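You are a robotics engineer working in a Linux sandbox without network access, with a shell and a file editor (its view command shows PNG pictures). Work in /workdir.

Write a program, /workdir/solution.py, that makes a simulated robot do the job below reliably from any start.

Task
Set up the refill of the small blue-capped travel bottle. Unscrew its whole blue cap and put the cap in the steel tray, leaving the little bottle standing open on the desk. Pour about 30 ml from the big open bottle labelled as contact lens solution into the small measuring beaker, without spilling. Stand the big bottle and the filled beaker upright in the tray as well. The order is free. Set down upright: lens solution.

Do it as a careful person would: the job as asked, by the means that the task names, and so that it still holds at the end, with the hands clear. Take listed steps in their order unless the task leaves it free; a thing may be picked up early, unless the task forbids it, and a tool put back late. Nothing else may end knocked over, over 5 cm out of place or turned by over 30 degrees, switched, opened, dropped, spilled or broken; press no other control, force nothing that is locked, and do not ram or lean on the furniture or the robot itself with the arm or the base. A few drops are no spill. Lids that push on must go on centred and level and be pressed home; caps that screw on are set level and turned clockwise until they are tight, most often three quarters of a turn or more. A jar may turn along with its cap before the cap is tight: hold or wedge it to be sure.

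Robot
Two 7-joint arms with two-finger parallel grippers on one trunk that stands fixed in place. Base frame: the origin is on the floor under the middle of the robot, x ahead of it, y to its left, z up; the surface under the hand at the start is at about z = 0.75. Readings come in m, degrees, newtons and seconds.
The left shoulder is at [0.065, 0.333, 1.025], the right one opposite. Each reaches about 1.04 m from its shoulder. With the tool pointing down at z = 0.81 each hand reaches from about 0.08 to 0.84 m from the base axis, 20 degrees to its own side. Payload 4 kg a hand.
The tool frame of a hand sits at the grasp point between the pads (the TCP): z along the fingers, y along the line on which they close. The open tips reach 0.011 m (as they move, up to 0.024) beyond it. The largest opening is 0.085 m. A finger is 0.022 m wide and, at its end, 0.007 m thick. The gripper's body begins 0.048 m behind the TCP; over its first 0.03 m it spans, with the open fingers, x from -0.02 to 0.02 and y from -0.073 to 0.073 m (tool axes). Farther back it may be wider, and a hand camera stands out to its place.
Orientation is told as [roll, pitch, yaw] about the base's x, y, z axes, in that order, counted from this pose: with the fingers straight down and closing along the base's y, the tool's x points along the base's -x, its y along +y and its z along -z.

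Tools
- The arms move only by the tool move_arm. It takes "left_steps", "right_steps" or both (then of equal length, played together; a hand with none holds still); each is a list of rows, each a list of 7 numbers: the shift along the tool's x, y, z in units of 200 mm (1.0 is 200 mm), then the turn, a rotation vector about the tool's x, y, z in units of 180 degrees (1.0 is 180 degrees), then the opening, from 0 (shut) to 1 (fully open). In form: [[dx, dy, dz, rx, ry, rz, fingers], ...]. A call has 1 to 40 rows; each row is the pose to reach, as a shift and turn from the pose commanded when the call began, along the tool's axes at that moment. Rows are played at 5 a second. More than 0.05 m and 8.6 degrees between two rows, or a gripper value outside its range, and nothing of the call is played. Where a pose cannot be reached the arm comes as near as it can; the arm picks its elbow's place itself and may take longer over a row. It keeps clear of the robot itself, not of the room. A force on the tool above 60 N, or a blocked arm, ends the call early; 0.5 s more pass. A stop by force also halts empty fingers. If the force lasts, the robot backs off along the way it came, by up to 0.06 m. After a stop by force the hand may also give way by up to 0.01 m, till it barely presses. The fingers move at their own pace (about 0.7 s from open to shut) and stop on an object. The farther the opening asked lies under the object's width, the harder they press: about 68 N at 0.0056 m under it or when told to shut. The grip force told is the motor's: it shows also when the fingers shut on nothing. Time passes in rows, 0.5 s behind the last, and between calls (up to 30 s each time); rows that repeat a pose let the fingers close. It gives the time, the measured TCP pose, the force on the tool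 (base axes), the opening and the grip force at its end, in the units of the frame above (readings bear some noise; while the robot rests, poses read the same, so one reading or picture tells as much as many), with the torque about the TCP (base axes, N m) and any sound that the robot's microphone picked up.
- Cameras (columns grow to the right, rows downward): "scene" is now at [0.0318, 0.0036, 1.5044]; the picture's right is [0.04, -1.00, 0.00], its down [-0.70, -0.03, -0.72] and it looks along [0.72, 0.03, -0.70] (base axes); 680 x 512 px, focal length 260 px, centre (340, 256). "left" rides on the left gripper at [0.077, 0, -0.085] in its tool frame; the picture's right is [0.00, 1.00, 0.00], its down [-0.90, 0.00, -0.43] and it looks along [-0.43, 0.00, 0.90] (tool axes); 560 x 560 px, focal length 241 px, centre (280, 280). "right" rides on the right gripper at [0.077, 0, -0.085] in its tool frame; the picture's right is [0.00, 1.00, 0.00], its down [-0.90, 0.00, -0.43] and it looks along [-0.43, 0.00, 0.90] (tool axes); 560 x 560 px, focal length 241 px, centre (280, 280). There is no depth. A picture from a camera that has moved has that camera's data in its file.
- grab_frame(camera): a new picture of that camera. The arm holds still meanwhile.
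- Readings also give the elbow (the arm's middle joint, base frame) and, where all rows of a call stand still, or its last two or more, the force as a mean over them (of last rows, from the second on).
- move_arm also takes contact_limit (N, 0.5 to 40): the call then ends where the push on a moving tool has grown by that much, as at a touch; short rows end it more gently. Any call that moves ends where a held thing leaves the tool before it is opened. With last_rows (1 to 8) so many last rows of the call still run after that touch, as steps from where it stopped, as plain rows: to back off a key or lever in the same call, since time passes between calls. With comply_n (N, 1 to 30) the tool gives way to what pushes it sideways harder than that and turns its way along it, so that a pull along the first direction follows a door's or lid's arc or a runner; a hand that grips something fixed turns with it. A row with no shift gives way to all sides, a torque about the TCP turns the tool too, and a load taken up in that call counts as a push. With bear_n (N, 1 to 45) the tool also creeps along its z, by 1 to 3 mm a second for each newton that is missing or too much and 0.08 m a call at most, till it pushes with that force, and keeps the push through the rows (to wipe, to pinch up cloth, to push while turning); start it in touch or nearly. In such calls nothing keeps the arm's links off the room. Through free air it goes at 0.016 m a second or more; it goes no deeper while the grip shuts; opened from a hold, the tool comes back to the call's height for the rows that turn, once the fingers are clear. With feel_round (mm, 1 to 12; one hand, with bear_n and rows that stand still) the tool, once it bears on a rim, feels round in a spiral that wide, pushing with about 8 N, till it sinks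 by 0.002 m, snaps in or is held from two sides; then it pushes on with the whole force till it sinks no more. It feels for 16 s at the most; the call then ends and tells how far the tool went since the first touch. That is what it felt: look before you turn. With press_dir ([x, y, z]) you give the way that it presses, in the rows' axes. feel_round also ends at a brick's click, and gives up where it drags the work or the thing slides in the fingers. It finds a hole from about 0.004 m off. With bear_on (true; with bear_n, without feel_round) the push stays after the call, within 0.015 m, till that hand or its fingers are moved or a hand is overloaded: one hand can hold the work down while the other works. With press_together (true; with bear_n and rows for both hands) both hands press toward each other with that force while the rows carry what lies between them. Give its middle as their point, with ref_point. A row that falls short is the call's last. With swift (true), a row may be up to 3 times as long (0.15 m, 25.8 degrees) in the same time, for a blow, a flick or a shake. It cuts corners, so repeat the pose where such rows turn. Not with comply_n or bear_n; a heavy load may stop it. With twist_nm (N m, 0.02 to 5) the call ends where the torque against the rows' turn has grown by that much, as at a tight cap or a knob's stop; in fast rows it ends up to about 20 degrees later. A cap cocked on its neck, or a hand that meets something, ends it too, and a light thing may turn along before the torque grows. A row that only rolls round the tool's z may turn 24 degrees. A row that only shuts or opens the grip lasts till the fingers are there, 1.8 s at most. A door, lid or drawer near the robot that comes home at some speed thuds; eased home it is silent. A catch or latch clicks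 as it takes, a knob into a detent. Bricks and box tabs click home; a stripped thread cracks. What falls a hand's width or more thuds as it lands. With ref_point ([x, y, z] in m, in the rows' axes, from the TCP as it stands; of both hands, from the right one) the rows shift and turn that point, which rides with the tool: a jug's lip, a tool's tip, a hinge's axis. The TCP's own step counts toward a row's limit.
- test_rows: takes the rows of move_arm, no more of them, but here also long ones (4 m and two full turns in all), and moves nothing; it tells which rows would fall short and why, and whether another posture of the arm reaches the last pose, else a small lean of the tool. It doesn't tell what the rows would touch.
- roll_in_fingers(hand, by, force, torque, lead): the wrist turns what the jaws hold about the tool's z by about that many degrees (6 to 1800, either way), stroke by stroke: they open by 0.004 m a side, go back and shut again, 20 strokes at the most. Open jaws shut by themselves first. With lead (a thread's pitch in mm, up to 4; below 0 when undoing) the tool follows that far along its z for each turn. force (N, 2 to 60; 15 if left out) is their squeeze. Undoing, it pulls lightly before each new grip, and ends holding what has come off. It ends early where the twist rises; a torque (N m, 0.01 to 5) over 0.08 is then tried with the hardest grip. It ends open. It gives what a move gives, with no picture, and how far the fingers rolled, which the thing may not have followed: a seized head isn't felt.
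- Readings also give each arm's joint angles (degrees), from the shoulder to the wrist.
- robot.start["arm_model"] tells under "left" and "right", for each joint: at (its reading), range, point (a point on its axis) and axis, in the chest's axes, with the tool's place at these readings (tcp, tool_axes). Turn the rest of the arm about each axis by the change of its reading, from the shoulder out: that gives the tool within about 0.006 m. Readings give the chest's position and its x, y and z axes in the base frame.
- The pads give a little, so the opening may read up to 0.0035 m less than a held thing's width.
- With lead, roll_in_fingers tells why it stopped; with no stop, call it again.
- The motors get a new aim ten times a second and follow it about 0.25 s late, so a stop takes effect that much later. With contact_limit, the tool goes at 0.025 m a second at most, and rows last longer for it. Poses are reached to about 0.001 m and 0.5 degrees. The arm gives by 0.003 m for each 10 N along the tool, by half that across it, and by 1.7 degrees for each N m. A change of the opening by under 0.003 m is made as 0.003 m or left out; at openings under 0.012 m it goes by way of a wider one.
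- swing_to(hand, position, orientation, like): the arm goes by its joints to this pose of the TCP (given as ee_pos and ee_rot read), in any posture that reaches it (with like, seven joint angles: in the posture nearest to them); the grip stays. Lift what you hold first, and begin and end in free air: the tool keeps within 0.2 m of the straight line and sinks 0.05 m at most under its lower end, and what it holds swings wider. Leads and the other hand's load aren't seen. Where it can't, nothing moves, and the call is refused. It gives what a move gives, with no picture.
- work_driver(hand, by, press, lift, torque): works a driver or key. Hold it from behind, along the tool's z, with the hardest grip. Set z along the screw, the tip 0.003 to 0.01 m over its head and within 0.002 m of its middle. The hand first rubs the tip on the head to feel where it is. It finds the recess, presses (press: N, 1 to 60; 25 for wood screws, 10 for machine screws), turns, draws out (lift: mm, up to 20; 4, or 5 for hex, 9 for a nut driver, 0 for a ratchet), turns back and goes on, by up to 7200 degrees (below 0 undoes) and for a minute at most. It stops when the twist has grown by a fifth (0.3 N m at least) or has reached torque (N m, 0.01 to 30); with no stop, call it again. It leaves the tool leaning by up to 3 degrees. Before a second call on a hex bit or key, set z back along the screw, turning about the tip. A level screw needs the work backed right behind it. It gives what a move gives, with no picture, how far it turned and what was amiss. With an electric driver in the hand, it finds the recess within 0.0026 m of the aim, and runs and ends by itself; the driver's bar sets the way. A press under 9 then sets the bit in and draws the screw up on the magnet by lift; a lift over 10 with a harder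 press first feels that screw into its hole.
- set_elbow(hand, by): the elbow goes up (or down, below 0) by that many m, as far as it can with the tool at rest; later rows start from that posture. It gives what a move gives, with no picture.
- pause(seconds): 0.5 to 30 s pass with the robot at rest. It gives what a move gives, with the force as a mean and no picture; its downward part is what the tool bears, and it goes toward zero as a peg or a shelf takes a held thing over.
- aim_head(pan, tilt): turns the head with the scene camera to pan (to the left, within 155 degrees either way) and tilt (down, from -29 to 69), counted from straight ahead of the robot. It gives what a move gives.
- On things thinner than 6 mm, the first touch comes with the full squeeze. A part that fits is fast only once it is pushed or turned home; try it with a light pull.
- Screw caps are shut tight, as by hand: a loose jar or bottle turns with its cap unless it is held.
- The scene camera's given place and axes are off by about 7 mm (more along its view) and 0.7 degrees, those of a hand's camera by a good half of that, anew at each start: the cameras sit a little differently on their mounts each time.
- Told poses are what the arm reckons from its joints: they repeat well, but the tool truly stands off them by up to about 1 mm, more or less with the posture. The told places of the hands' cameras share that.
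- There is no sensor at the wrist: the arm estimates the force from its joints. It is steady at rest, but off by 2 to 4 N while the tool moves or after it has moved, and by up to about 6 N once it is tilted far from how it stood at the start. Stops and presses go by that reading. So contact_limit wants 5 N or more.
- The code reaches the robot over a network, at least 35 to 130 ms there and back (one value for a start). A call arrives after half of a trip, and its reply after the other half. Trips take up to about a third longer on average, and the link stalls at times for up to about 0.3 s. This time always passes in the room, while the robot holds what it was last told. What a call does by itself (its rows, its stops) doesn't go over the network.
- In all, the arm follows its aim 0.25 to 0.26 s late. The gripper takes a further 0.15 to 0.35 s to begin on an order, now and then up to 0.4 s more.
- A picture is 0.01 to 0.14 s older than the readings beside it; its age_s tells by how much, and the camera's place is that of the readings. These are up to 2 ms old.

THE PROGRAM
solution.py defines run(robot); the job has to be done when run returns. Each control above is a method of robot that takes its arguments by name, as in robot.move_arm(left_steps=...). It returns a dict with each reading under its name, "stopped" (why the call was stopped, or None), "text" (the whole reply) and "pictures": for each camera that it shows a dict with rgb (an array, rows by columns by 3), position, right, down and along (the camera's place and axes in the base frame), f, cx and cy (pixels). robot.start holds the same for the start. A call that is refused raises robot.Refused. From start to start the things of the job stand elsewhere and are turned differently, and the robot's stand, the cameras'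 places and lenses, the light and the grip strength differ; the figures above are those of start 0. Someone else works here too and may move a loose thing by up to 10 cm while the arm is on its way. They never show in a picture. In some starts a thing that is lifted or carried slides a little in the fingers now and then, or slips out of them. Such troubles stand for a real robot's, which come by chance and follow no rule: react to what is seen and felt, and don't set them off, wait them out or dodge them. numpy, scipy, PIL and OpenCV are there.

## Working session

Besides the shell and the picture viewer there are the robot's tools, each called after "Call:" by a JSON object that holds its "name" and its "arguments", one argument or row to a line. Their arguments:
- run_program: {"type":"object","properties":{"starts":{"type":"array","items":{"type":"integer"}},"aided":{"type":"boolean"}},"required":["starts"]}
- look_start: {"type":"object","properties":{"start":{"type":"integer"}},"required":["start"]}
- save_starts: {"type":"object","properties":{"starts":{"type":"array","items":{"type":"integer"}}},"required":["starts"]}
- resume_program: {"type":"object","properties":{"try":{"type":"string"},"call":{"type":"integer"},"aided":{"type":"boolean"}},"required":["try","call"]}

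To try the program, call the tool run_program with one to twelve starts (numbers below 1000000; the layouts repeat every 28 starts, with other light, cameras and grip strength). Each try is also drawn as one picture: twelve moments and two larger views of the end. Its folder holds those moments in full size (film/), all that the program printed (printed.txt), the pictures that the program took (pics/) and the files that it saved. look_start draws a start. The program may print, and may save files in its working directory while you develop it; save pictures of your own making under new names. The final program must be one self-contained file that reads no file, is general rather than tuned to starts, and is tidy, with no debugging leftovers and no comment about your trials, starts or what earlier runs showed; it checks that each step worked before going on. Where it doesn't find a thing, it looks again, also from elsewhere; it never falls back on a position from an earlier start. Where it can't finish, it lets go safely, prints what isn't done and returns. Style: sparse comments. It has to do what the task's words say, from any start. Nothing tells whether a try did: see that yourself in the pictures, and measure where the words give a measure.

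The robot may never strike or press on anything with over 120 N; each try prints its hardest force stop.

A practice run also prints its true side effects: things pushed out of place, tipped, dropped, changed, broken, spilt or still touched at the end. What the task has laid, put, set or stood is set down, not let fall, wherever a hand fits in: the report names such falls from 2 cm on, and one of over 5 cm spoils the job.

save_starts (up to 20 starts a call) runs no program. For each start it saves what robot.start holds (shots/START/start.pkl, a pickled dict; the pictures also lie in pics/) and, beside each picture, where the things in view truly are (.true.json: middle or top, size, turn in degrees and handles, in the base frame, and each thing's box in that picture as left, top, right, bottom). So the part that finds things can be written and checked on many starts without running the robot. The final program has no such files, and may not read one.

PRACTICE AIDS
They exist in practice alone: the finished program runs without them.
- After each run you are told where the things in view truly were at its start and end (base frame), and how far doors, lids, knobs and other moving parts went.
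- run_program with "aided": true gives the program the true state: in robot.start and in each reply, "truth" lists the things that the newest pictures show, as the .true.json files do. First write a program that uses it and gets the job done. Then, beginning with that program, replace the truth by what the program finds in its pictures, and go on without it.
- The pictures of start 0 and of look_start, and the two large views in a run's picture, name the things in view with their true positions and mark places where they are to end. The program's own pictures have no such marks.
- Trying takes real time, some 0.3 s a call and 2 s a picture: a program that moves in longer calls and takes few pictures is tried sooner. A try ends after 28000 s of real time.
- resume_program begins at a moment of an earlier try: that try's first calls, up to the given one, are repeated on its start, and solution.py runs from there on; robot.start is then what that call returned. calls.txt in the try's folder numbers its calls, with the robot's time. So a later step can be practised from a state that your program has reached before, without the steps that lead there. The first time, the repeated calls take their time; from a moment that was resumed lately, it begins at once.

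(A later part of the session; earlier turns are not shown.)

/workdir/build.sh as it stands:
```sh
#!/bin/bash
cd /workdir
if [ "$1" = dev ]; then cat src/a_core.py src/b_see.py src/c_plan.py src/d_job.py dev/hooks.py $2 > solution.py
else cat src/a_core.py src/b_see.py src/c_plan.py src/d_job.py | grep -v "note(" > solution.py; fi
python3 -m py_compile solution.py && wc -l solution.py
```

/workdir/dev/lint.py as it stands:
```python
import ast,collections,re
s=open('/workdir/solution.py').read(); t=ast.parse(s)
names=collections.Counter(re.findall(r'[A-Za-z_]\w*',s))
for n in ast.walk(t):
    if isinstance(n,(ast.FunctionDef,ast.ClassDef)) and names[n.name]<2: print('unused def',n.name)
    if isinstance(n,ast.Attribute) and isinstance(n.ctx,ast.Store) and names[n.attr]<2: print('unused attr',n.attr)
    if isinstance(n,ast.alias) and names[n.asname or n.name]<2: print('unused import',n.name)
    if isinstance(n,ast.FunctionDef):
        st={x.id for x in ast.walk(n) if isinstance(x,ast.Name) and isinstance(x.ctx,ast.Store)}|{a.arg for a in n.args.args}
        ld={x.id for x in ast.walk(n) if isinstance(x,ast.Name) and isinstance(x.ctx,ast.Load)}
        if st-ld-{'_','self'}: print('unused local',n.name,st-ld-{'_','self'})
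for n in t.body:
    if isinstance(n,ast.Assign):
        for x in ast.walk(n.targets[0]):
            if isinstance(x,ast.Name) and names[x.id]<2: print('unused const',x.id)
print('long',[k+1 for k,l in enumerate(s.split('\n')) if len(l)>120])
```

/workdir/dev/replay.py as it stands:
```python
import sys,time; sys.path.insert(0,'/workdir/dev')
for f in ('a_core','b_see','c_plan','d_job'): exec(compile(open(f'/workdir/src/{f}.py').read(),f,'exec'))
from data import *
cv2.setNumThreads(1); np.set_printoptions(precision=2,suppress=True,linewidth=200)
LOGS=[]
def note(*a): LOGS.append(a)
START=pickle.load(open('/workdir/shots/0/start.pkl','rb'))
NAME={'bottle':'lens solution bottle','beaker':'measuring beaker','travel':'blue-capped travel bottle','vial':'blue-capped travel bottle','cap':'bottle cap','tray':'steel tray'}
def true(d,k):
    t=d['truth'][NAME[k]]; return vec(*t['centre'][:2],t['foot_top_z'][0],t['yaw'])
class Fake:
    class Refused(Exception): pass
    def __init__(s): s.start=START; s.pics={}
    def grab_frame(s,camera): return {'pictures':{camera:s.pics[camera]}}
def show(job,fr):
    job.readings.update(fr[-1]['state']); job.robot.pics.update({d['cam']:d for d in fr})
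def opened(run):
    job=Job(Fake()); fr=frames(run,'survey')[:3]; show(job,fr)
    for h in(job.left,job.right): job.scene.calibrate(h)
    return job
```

```bash
cd /workdir; grep -A4 "cap down" runs/025_start109/log.txt runs/024_start109/log.txt | cut -c1-220; grep -h "^down" -A0 runs/02[45]_*/log.txt | grep " 0.02[2-5]$" | sed 's/stopped in row.*as muc//' | tr '\n' ';' ; cd dev; python3 g4.py $(cd ../runs; ls -d 025_*) > /dev/null
```

```text
runs/025_start109/log.txt:cap down 2.776
runs/025_start109/log.txt-down stopped in row 5 (right hand): the force on the tool changed by as muc [-0.    -0.001  0.006] [-1.6, -1.3, -0.1] 0.025
runs/025_start109/log.txt-[17 r 180s]   look cap [0.007 0.018 0.   ] 0.931
runs/025_start109/log.txt-down stopped in row 9 (left hand): the force on the tool changed by as much [ 0.001 -0.     0.   ] [-4.3, 1.9, 3.2] 0.027
runs/025_start109/log.txt-[18 l 209s]   look vial [-0.003 -0.001  0.   ] 1.1
--
runs/024_start109/log.txt:cap down 2.845
runs/024_start109/log.txt-down stopped in row 4 (right hand): the force on the tool changed by as muc [ 0.001 -0.     0.006] [-1.0, 0.0, -0.7] 0.025
runs/024_start109/log.txt-[17 r 177s]   look cap [0.007 0.002 0.   ] 1.0
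runs/024_start109/log.txt-TROUBLE the left hand did not get there (stopped in row 5 (left hand): the held thing left the tool; the commanded pose is now the measured one)
runs/024_start109/log.txt-[18 l 212s] [19 r 212s] [20 s 212s] tray 3 [[ 0.476 -0.053  0.75  91.198]
down  [-0.     0.001  0.003] [-1.8, -2.6, 0.0] 0.025;down h [ 0.    -0.     0.002] [-3.8, 2.1, -1.2] 0.024;down h [ 0.    -0.     0.006] [-1.5, -0.6, 2.7] 0.025;down  [0.001 0.    0.006] [0.3, 0.5, 2.7] 0.022;down h [-0.    -0.     0.078] [0.5, -3.0, 4.0] 0.025;down h [-0.    -0.     0.078] [0.0, -2.2, 4.3] 0.025;down h [-0.     0.     0.078] [-1.0, -1.1, 4.3] 0.025;down  [ 0.001 -0.     0.007] [-0.5, 0.1, 1.7] 0.025;down  [0.    0.    0.006] [-1.7, 1.3, 1.3] 0.025;down  [ 0.001 -0.     0.006] [-1.0, 0.0, -0.7] 0.025;down  [0.    0.    0.008] [-1.2, -0.3, -0.1] 0.025;down  [ 0.    -0.001  0.006] [-3.1, -2.7, 4.1] 0.025;down  [-0.     0.001  0.006] [-2.4, -1.4, 2.0] 0.025;down  [ 0.    -0.     0.006] [-0.5, -1.8, 0.3] 0.024;down  [0.    0.    0.006] [0.7, -1.7, -0.3] 0.025;down  [ 0.    -0.     0.002] [-0.9, 0.5, 0.2] 0.025;down  [0.    0.    0.005] [-0.7, 2.1, 0.2] 0.025;down  [-0.001 -0.     0.004] [-0.4, -0.3, 0.9] 0.025;down  [ 0.    -0.     0.003] [1.0, -1.3, 1.7] 0.022;down  [0.    0.001 0.018] [1.9, -2.2, 2.8] 0.024;down  [0.    0.    0.018] [1.9, -2.6, 2.4] 0.024;down  [0.001 0.001 0.018] [2.9, -2.2, 1.8] 0.024;down  [-0.     0.001  0.003] [-0.6, -1.1, 0.3] 0.025;down h [ 0.001 -0.     0.002] [-4.4, 0.9, -1.3] 0.024;down h [0.    0.    0.083] [-1.8, 1.9, -2.3] 0.025;down h [0.    0.    0.083] [-1.6, 2.0, -2.3] 0.025;down h [0.    0.    0.083] [-1.8, 1.9, -1.9] 0.025;down h [ 0.    -0.     0.003] [0.5, 0.4, 0.8] 0.024;down h [ 0.001 -0.001  0.008] [-0.5, -1.6, 2.0] 0.024;down  [0.    0.001 0.006] [-0.1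, 0.3, 3.6] 0.023;down  [-0.    -0.001  0.006] [-1.6, -1.3, -0.1] 0.025;down  [0.    0.001 0.004] [-0.6, -0.5, 0.0] 0.025;down  [0.001 0.    0.003] [-0.9, -1.2, 0.0] 0.023;down h [0.001 0.001 0.005] [-0.9, 0.1, -0.6] 0.025;down  [-0.    -0.     0.003] [-2.2, -0.6, 2.0] 0.025;down  [-0.    -0.001  0.011] [-3.3, -1.1, 1.6] 0.025;down h [ 0.    -0.     0.005] [0.1, -2.2, -2.1] 0.025;down  [ 0.001 -0.001  0.005] [-1.5, 1.5, 2.6] 0.025;down  [ 0.001 -0.001  0.005] [-0.9, -1.1, 1.2] 0.025;down  [0.    0.    0.006] [0.9, -1.9, -2.1] 0.025;down  [-0.    -0.     0.003] [-0.4, 0.8, 0.1] 0.025;down  [-0.    -0.001  0.005] [-0.6, 1.8, -0.4] 0.025;down  [-0.     0.     0.003] [-1.3, -0.3, 2.1] 0.022;down  [0.    0.    0.013] [-0.4, -1.7, 1.0] 0.024;down  [-0.    -0.     0.003] [0.8, 0.6, 2.3] 0.025;down  [0.    0.001 0.004] [1.0, 0.8, -0.7] 0.025;
```

View /workdir/v/a.png

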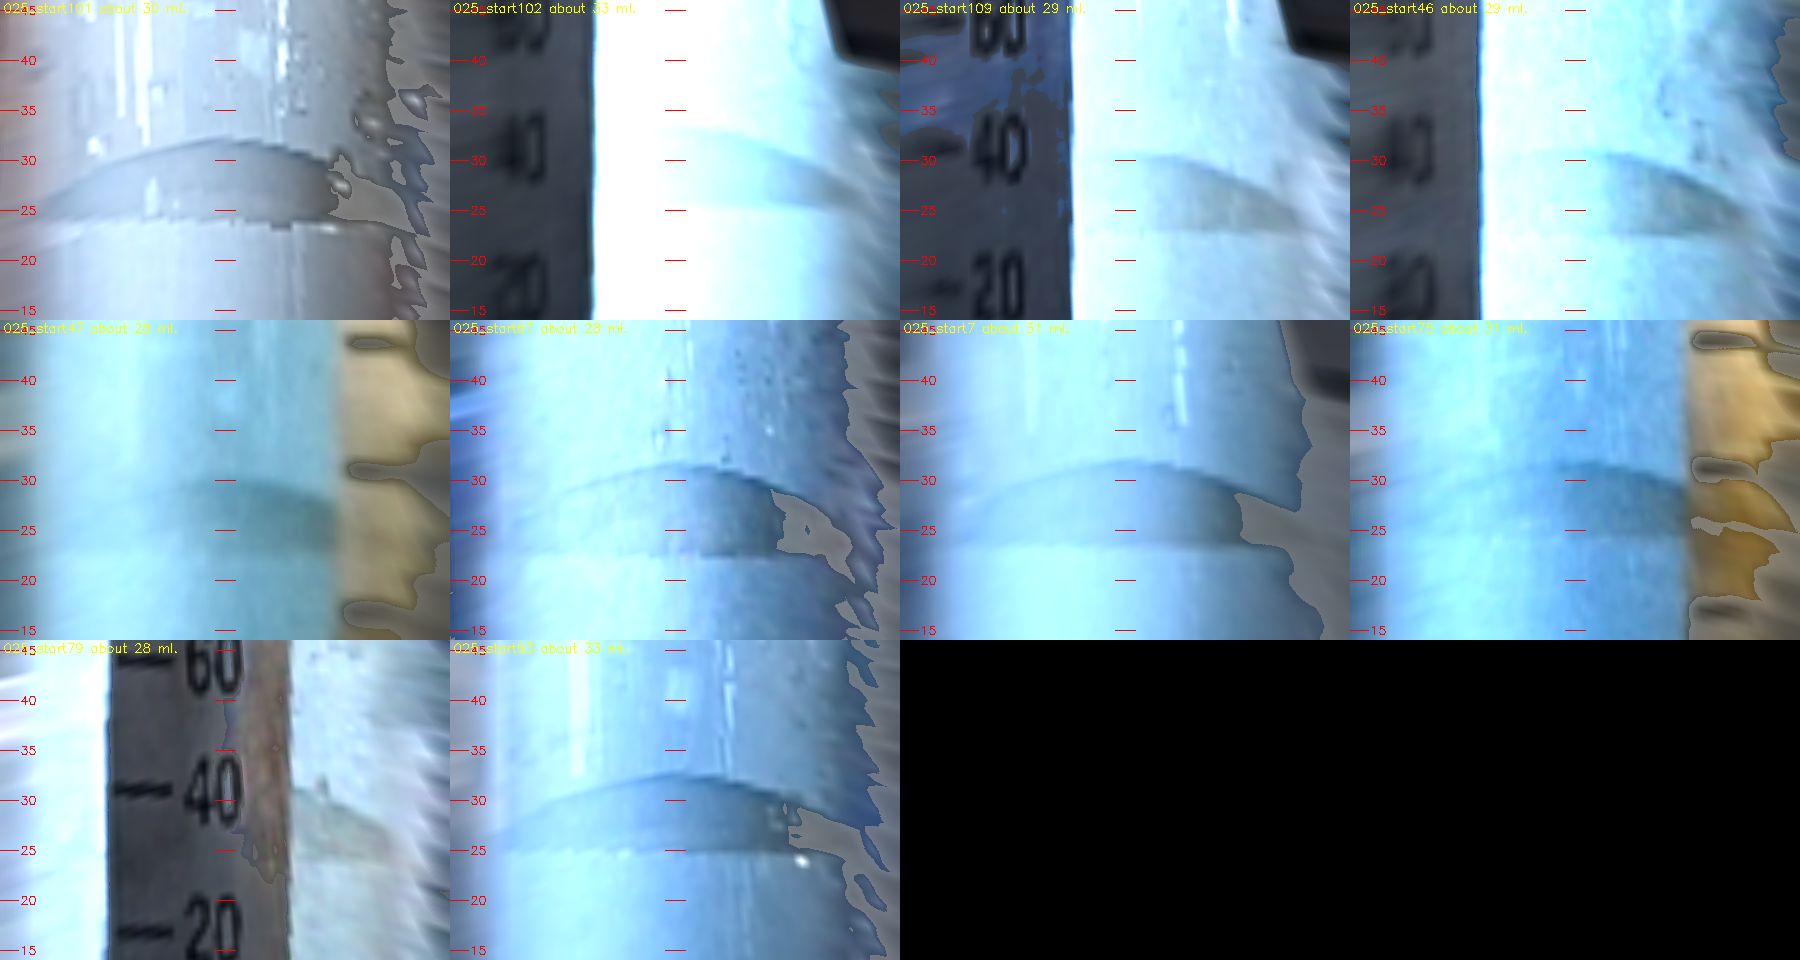

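```bash
cd /workdir && ./build.sh && python3 dev/lint.py; wc -l solution.py; sed -n 1,420p solution.py
```

```text
1602 solution.py
unused def run
long []
1602 solution.py
"""Sets up the refill of the travel bottle: cap off, 30 ml into the beaker, all into the tray."""
import collections
import copy
import functools
import itertools
import warnings

import cv2
import numpy as np
from scipy import ndimage
from scipy.spatial.transform import Rotation

DESK = 0.75
TRAY_FLOOR, TRAY_RIM, TRAY_HALVES = DESK + 0.003, DESK + 0.018, (0.135, 0.085)
FULL_GAP = 0.085
TRAVEL_HEIGHT = 1.06
UP = np.array([0.0, 0.0, 1.0])
TOOL_DOWN = np.diag([-1.0, 1.0, -1.0])
HAND_CAMERA = np.array([0.077, 0.0, -0.085])
REST = np.array([-26.0, -12.0, 1.0, 116.0, -50.0, 52.0, 76.0])

# Hulls as upright cylinders: (shift along the thing's long side, radius, top).
# The travel bottle is called vial once its cap is off.
HULLS = {
    "bottle": [(-0.02, 0.025, 0.172), (0.02, 0.025, 0.172), (0.0, 0.02, 0.184), (0.0, 0.014, 0.212)],
    "beaker": [(0.0, 0.025, 0.062)],
    "travel": [(0.0, 0.014, 0.09)],
    "vial": [(0.0, 0.014, 0.08)],
    "cap": [(0.0, 0.014, 0.026)],
}
# What can be stood up again after a fall: how high the middle of its bottom lies then, and its tilt.
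FALLEN = {"beaker": (0.0203, 85.6), "travel": (0.014, 90.0), "vial": (0.014, 90.0)}


class Trouble(Exception):
    """A step did not work."""


def vec(*values):
    return np.array(values, float)


def heading(az):
    return vec(np.cos(np.radians(az)), np.sin(np.radians(az)), 0.0)


def bearing(v):
    return float(np.degrees(np.arctan2(v[1], v[0])))


def wrap(angle, period=360.0):
    return (angle + period / 2) % period - period / 2


def turn(axis, degrees):
    return Rotation.from_rotvec(np.asarray(axis, float) * np.radians(degrees)).as_matrix()


def aim(az, dip):
    """Tool axes for fingers that point along az and dip under the level, with the camera on top."""
    c, s, h = np.cos(np.radians(dip)), np.sin(np.radians(dip)), heading(az)
    return np.column_stack([h * s + UP * c, vec(h[1], -h[0], 0.0), h * c - UP * s])


def backed(pose, back=0.0, up=0.0):
    return pose[0] - pose[1][:, 2] * back + UP * up, pose[1]


def raised(pose, height=TRAVEL_HEIGHT):
    return backed(pose, up=max(0.0, height - pose[0][2]))


def step_between(start, goal):
    """The shift and the rotation vector from one pose to another, in the axes of the first."""
    return (goal[0] - start[0]) @ start[1], Rotation.from_matrix(start[1].T @ goal[1]).as_rotvec()


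def between(start, goal, stride, twist):
    """Evenly spaced poses after start and up to goal."""
    (p, R), (shift, spin) = start, step_between(start, goal)
    n = int(max(np.linalg.norm(shift) / stride, np.degrees(np.linalg.norm(spin)) / twist)) + 1
    return [(p + R @ shift * k / n, R @ Rotation.from_rotvec(spin * k / n).as_matrix()) for k in range(1, n + 1)]


class Thing:
    """The point of the floor under a thing's middle, and the bearing of its long side or, if it lies, of its top."""

    def __init__(self, kind, foot, yaw=0.0, lying=False):
        self.kind, self.foot, self.yaw, self.lying = kind, np.array(foot, float), float(yaw), lying
        self.height = HULLS[kind][-1][2]
        self.bottom, self.axes = self.foot, np.column_stack([heading(yaw), heading(yaw + 90), UP])
        if lying:
            rise, tilt = FALLEN[kind]
            self.bottom = self.foot - heading(yaw) * self.height / 2 + UP * rise
            self.axes = self.axes @ turn((0, 1, 0), tilt)

    def cylinders(self):
        if self.lying:
            return [(x, y, radius, z + radius) for x, y, z, radius in self.balls()]
        return [(*(self.foot + heading(self.yaw) * shift)[:2], radius, self.foot[2] + top)
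                for shift, radius, top in HULLS[self.kind]]

    def balls(self):
        out = []
        for shift, radius, top in HULLS[self.kind]:
            low = radius if shift or len(HULLS[self.kind]) == 1 else top - radius
            for z in np.linspace(low, top - radius, 1 + int(np.ceil(abs(top - radius - low) / 0.035))):
                out.append((*(self.bottom + self.axes @ (shift, 0, z)), radius))
        return np.array(out)


def hand_balls(gap):
    """Balls (x, y, z, radius) round fingers, gripper, cameras and wrist, in the tool frame."""
    half = gap / 2
    paired = [(0.005, half + 0.004, 0.01, 0.007), (-0.005, half + 0.004, 0.01, 0.007),
              (0, half + 0.006, -0.01, 0.012), (0, half + 0.011, -0.035, 0.016),
              (0, 0.04 + 0.24 * gap, -0.05, 0.013), (0, 0.046 + 0.1 * gap, -0.078, 0.017),
              (0, 0.02, -0.078, 0.024), (0.058, 0.022, -0.16, 0.028)]
    middle = [(0.08, 0, -0.097, 0.022), (-0.038, 0, -0.091, 0.02), (-0.038, 0, -0.119, 0.02), (0, 0, -0.115, 0.04),
              (0, 0, -0.16, 0.047), (0, 0, -0.21, 0.048), (0, 0, -0.26, 0.05), (0, 0, -0.31, 0.075)]
    return np.array(paired + [(x, -y, z, r) for x, y, z, r in paired] + middle)


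def placed(balls, p, R):
    """Balls given in the tool frame, for a batch of tool poses."""
    centres = p[:, None] + balls[..., :3] @ R.transpose(0, 2, 1)
    return np.concatenate([centres, np.broadcast_to(balls[..., 3:], centres.shape[:2] + (1,))], 2)


def in_tool(balls, pose):
    return np.column_stack([(balls[:, :3] - pose[0]) @ pose[1], balls[:, 3]])


class Chain:
    """Kinematics of one arm, for batches of joint angles in degrees."""

    def __init__(self, model, chest):
        self.at = np.array(model["at"])
        self.low, self.high = np.array(model["range"]).T
        self.point = np.array(model["point"]) + chest
        self.axis = np.array(model["axis"]) / np.linalg.norm(model["axis"], axis=1)[:, None]
        self.tcp = np.array(model["tcp"]) + chest
        self.tool = Rotation.from_matrix(np.array(model["tool_axes"]).T).as_matrix()
        self.cross = np.cross(np.eye(3), self.axis[:, None])
        tcp, self.upright, points, axes = (v[0] for v in self.forward(np.zeros((1, 7))))
        self.signs = np.sign(axes.sum(1))
        self.shoulder = points[1]
        self.upper, self.fore, self.wrist = np.diff([points[1, 2], points[3, 2], points[5, 2], tcp[2]])

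    def forward(self, Q):
        a = np.radians(Q - self.at)[..., None, None]
        turns = np.eye(3) + np.sin(a) * self.cross + (1 - np.cos(a)) * (self.cross @ self.cross)
        R, t, points, axes = np.tile(np.eye(3), (len(Q), 1, 1)), np.zeros((len(Q), 3)), [], []
        for i in range(7):
            points.append(R @ self.point[i] + t)
            axes.append(R @ self.axis[i])
            R = R @ turns[:, i]
            t = points[-1] - R @ self.point[i]
        return R @ self.tcp + t, R @ self.tool, np.stack(points, 1), np.stack(axes, 1)

    def follow(self, Q, p, R, rounds=2):
        """The least joint motion to a nearby pose, as the arm makes it; also the error left."""
        for k in range(rounds + 1):
            now, axes_now, points, axes = self.forward(Q)
            E = R @ axes_now.transpose(0, 2, 1)
            miss = np.concatenate([p - now, (E[:, [2, 0, 1], [1, 2, 0]] - E[:, [1, 2, 0], [2, 0, 1]]) / 2], 1)
            if k == rounds:
                return Q, np.linalg.norm(miss * [1, 1, 1, 0.2, 0.2, 0.2], axis=1)
            J = np.concatenate([np.cross(axes, now[:, None] - points), axes], 2)
            damped = J.transpose(0, 2, 1) @ J + 1e-4 * np.eye(6)
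            Q = Q + np.degrees(J @ np.linalg.solve(damped, miss[..., None]))[..., 0]

    def postures(self, p, R):
        """Joint angles that reach each pose, for a fan of elbow places, and the poses' numbers."""
        swivels = np.radians(np.arange(-80, 81, 20))
        index, swivel = np.repeat(np.arange(len(p)), len(swivels)), np.tile(swivels, len(p))[:, None]
        p, R = p[index], R[index]
        reach = p - R[:, :, 2] * self.wrist - self.shoulder
        far = np.linalg.norm(reach, axis=1, keepdims=True)
        line = reach / far
        side = np.cross(UP, line)
        side /= np.linalg.norm(side, axis=1, keepdims=True)
        out = np.cross(line, side) * np.cos(swivel) + side * np.sin(swivel)
        cos = np.clip((self.upper ** 2 + far ** 2 - self.fore ** 2) / (2 * self.upper * far), -0.999, 0.999)
        upper = line * cos + out * np.sqrt(1 - cos ** 2)
        fold = line * np.sqrt(1 - cos ** 2) - out * cos
        bend = np.arccos(np.clip((far ** 2 - self.upper ** 2 - self.fore ** 2) / (2 * self.upper * self.fore), -1, 1))
        first = Rotation.from_matrix(np.stack([fold, np.cross(upper, fold), upper], 2))
        rest = (first * Rotation.from_rotvec(bend * [0, 1, 0])).inv() * Rotation.from_matrix(R @ self.upright.T)
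        with warnings.catch_warnings():
            warnings.simplefilter("ignore")
            Q = np.column_stack([first.as_euler("ZYZ", True), np.degrees(bend), rest.as_euler("ZYZ", True)])
        for joints in (slice(0, 3), slice(4, 7)):
            other = Q.copy()
            other[:, joints] = Q[:, joints] * [1, -1, 1] + [180, 0, 180]
            Q, index, p, R = (np.concatenate(v) for v in ((Q, other), (index, index), (p, p), (R, R)))
        Q = wrap(Q) * self.signs
        keep = (self.slack(Q) > 0) & (np.abs(Q[:, 0]) < 115) & (np.abs(Q[:, 2]) < 135)
        Q, miss = self.follow(Q[keep], p[keep], R[keep], 4)
        good = (miss < 0.001) & (self.slack(Q) > 3)
        return Q[good], index[keep][good]

    def slack(self, Q):
        return np.minimum(np.minimum(Q - self.low, self.high - Q).min(1), Q[:, 3] - 10)

    def balls(self, Q, gap):
        p, R, points, _ = self.forward(Q)
        links = [(3, 5, 0.7, 0.052), (3, 5, 0.35, 0.055), (3, 5, 0.0, 0.085), (1, 3, 0.7, 0.06), (1, 3, 0.4, 0.06)]
        arm = [np.column_stack([points[:, a] + (points[:, b] - points[:, a]) * t, np.full(len(Q), r)])
               for a, b, t, r in links]
        return np.concatenate([placed(hand_balls(gap), p, R), np.stack(arm, 1)], 1)


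class Relief:
    """Distances to the walls and to what lies about, from a map of heights over the desk."""

    def __init__(self, grid, heights):
        self.origin, self.step = grid[0, 0], 2 * (grid[1, 0, 0] - grid[0, 0, 0])
        heights = ndimage.maximum_filter(heights, 2)[::2, ::2, None]
        self.field = np.float32(ndimage.distance_transform_edt(np.arange(0, 0.36, self.step) >= heights, self.step))

    def distance(self, points):
        cells = np.clip(np.int32((points - self.origin) / self.step + 0.5), 0, np.array(self.field.shape) - 1)
        return self.field[cells[..., 0], cells[..., 1], cells[..., 2]]


def beyond_rim(tray, x, y):
    """How far points lie outside the rim of a tray, given as its middle and its bearing."""
    (cx, cy), (c, s, _) = tray[0], heading(tray[1])
    along, across = (x - cx) * c + (y - cy) * s, (y - cy) * c - (x - cx) * s
    return np.maximum(np.abs(along) - TRAY_HALVES[0], np.abs(across) - TRAY_HALVES[1])


class Room:
    """What an arm has to keep clear of: the trunk, a relief, the tray, upright cylinders and the other arm's balls."""

    def __init__(self, relief, tray, cylinders, other):
        self.relief, self.tray, self.cylinders, self.other = relief, tray, cylinders, other

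    def clearance(self, balls, load=False):
        """The least gap. Desk and tray are well known, so less of it is asked there, and none for a load."""
        x, y, z, r = np.moveaxis(balls.astype(np.float32), -1, 0)
        room = np.minimum(self.relief.distance(balls[..., :3]), np.maximum(x - 0.16, z - 0.92))
        room = np.minimum(room, np.hypot(x, y) - 0.15)
        if not load:
            room = np.minimum(room, z - DESK + 0.015)
        if self.tray and not load:
            near = z - r < TRAY_RIM + 0.02
            away = np.hypot(beyond_rim(self.tray, x[near], y[near]) + 0.003, np.maximum(z[near] - TRAY_RIM + 0.003, 0))
            room[near] = np.minimum(room[near], r[near] + 2.5 * (away - 0.003 - r[near]))
        for cx, cy, radius, top in self.cylinders:
            near = z - r < top + 0.05
            aside, above = np.hypot(x[near] - cx, y[near] - cy) - radius, z[near] - top
            away = np.where((aside > 0) & (above > 0), np.hypot(aside, above), np.maximum(aside, above))
            room[near] = np.minimum(room[near], away)
        box = [(v.min() - 0.15, v.max() + 0.15) for v in (x, y, z)]
        for *centre, radius in self.other:
            if all(low < c < high for c, (low, high) in zip(centre, box)):
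                away = np.sqrt((x - centre[0]) ** 2 + (y - centre[1]) ** 2 + (z - centre[2]) ** 2)
                room = np.minimum(room, away - radius - 0.005)
        return (room - r).min(-1)


class Route:
    """Poses that a hand passes in straight lines, what they cost, and notes for whoever walks them."""

    def __init__(self, poses, cost=0.0, load=None, **notes):
        self.poses, self.cost, self.load = poses, cost, load
        self.__dict__.update(notes)


class Hold:
    """A thing in the fingers: its place in the tool frame, how far off that it is seen, and the way it came."""

    def __init__(self, thing, grasp, opening, watched=False):
        self.thing, self.opening, self.watched, self.trail = thing, opening, watched, [grasp]
        self.foot, self.axes = (thing.bottom - grasp[0]) @ grasp[1], grasp[1].T @ thing.axes
        self.balls, self.offset = in_tool(thing.balls(), grasp), np.zeros(3)
        self.pivot = self.first_pivot = 0.0

    def take_as_seen(self):
        self.foot, self.offset, self.first_pivot = self.foot + self.offset, np.zeros(3), self.pivot

    def has_slid(self):
        return np.linalg.norm(self.offset) > (0.015 if self.thing.kind == "bottle" else 0.008)

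    def corrected(self, pose):
        """The pose that makes up for how far the thing's top has slid."""
        return pose[0] - pose[1] @ self.offset, pose[1]

    def righted(self, pose):
        """Like corrected, but also makes up for a clear pivoting of the tall bottle between the fingers."""
        pivot, top = self.pivot - self.first_pivot, self.foot + self.axes[:, 2] * self.thing.height
        R = pose[1] @ turn((0, 1, 0), -pivot * (abs(pivot) > 3 and self.thing.kind == "bottle"))
        return self.corrected((pose[0] + (pose[1] - R) @ top, R))


def crowding(clearance):
    return 6.0 * np.clip(1 - clearance / 0.03, 0, None) ** 2


def straining(slack):
    return 2.0 * np.clip(1 - slack / 20.0, 0, None) ** 2


class Hand:
    """One arm: its readings, its moves and the choice among routes."""

    def __init__(self, robot, readings, name):
        self.robot, self.readings, self.name = robot, readings, name
        self.chain = Chain(readings["arm_model"][name], np.array(readings["chest position"]))
        self.opening = min(self.gap, FULL_GAP)
        self.hold = None

    @property
    def gap(self):
        return self.readings[self.name + "_finger_gap"]

    @property
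    def joints(self):
        return np.array(self.readings[self.name + "_joint angles"])

    @property
    def pose(self):
        axes = Rotation.from_euler("xyz", self.readings[self.name + "_ee_rot"], degrees=True).as_matrix()
        return np.array(self.readings[self.name + "_ee_pos"]), axes @ TOOL_DOWN

    def is_empty(self):
        return self.gap < 0.012

    def holds(self):
        return bool(self.hold) and not self.is_empty()

    def balls(self):
        balls = self.chain.balls(self.joints[None], self.gap)[0]
        if not self.hold:
            return balls
        p, R = self.pose
        return np.concatenate([balls, placed(self.hold.balls, p[None], R[None])[0]])

    def play(self, steps, **options):
        """Plays (shift, rotation vector) steps in the tool's axes; returns why it stopped early, or None."""
        rows = [[*map(float, shift / 0.2), *map(float, spin / np.pi), self.opening / FULL_GAP] for shift, spin in steps]
        self.readings.update(self.robot.move_arm(**{self.name + "_steps": rows}, **options))
        return self.readings["stopped"]

    def move(self, poses, stride=0.03, twist=6.0, linger=0, **options):
        """Goes through the poses in straight lines; returns why it stopped early, or None."""
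        at = self.pose
        rows = [row for leg in zip([at] + poses, poses) for row in between(*leg, stride, twist)] + poses[-1:] * linger
        while rows:
            steps = (step_between(at, row) for row in rows[:40])
            steps = list(itertools.takewhile(lambda step: np.linalg.norm(step[1]) < 2.8, steps))
            if self.play(steps, **options):
                return self.readings["stopped"]
            at, rows = rows[len(steps) - 1], rows[len(steps):]
        return None

    def trace(self, start, rows):
        """Plays the poses as they lie from start, beginning wherever the tool was last told to be."""
        if self.play([step_between(start, row) for row in rows]):
            raise Trouble(f"the {self.name} hand was stopped: {self.readings['stopped']}")

    def go(self, poses, **options):
        """Like move, but a stop or a missed goal is a trouble."""
        stopped = self.move(poses, **options)
        if not stopped and self.misses(poses[-1]) > 0.0015:
            stopped = self.move(poses[-1:], linger=1)
        if stopped or self.misses(poses[-1]) > 0.008:
            raise Trouble(f"the {self.name} hand did not get there ({stopped or 'out of reach'})")

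    def misses(self, pose):
        shift, spin = step_between(self.pose, pose)
        return max(np.linalg.norm(shift), 0.1 * np.linalg.norm(spin))

    def fingers(self, opening):
        self.opening = min(max(opening, 0.0), FULL_GAP)
        self.play([(np.zeros(3), np.zeros(3))] * 2)

    def swing(self, goal):
        """Goes along the straight line in joint space, in parts short enough to stay on it."""
        start = self.joints
        parts = int(np.ceil((np.abs(goal - start) * [1, 1, 1, 1, 0.8, 0.8, 0.4]).max() / 50 + 1e-6))
        for k in range(1, parts + 1):
            joints = start + (goal - start) * k / parts
            p, R, _, _ = self.chain.forward(joints[None])
            with warnings.catch_warnings():
                warnings.simplefilter("ignore")
                angles = Rotation.from_matrix(R[0] @ TOOL_DOWN).as_euler("xyz", degrees=True)
            try:
                self.readings.update(self.robot.swing_to(hand=self.name, position=p[0].tolist(),
                                                         orientation=angles.tolist(), like=joints.tolist()))
            except self.robot.Refused as refusal:
                if k == parts:
                    raise Trouble(f"the {self.name} arm could not swing: {refusal}")
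                continue
            if self.readings["stopped"]:
                raise Trouble(f"the {self.name} arm was stopped: {self.readings['stopped']}")

    def swing_clearance(self, start, goals, room):
        steps = np.linspace(0.08, 1, 13)
        return np.min([room.clearance(self.chain.balls(start + (goals - start) * t, FULL_GAP)) for t in steps], 0)

    def reach(self, goal, room):
        """Swings to these joint angles, by a detour where the straight line is not clear."""
        start = self.joints
        if np.abs(goal - start).max() < 2:
            return
        detours = np.random.default_rng(0).normal(size=(400, 7)) * np.linspace(0, 45, 400)[:, None]
        vias = np.clip((start + goal) / 2 + detours, self.chain.low + 8, self.chain.high - 8)
        clear = np.minimum(self.swing_clearance(start, vias, room), self.swing_clearance(goal, vias, room))
        ends = room.clearance(self.chain.balls(np.array([start, goal]), FULL_GAP)).min()
        best = np.argmin(np.abs(detours).max(1) / 30 + 100 * np.clip(min(ends, 0.04) - clear, 0, None))
        if clear[best] < min(ends - 0.005, 0.005):
            raise Trouble(f"there is no free way for the {self.name} arm")
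        for joints in [vias[best]] * bool(best) + [goal]:
            self.swing(joints)

    def rank(self, routes, legs, start=None):
        """The routes that can be walked, the best first, each with the joint angles along it.
```

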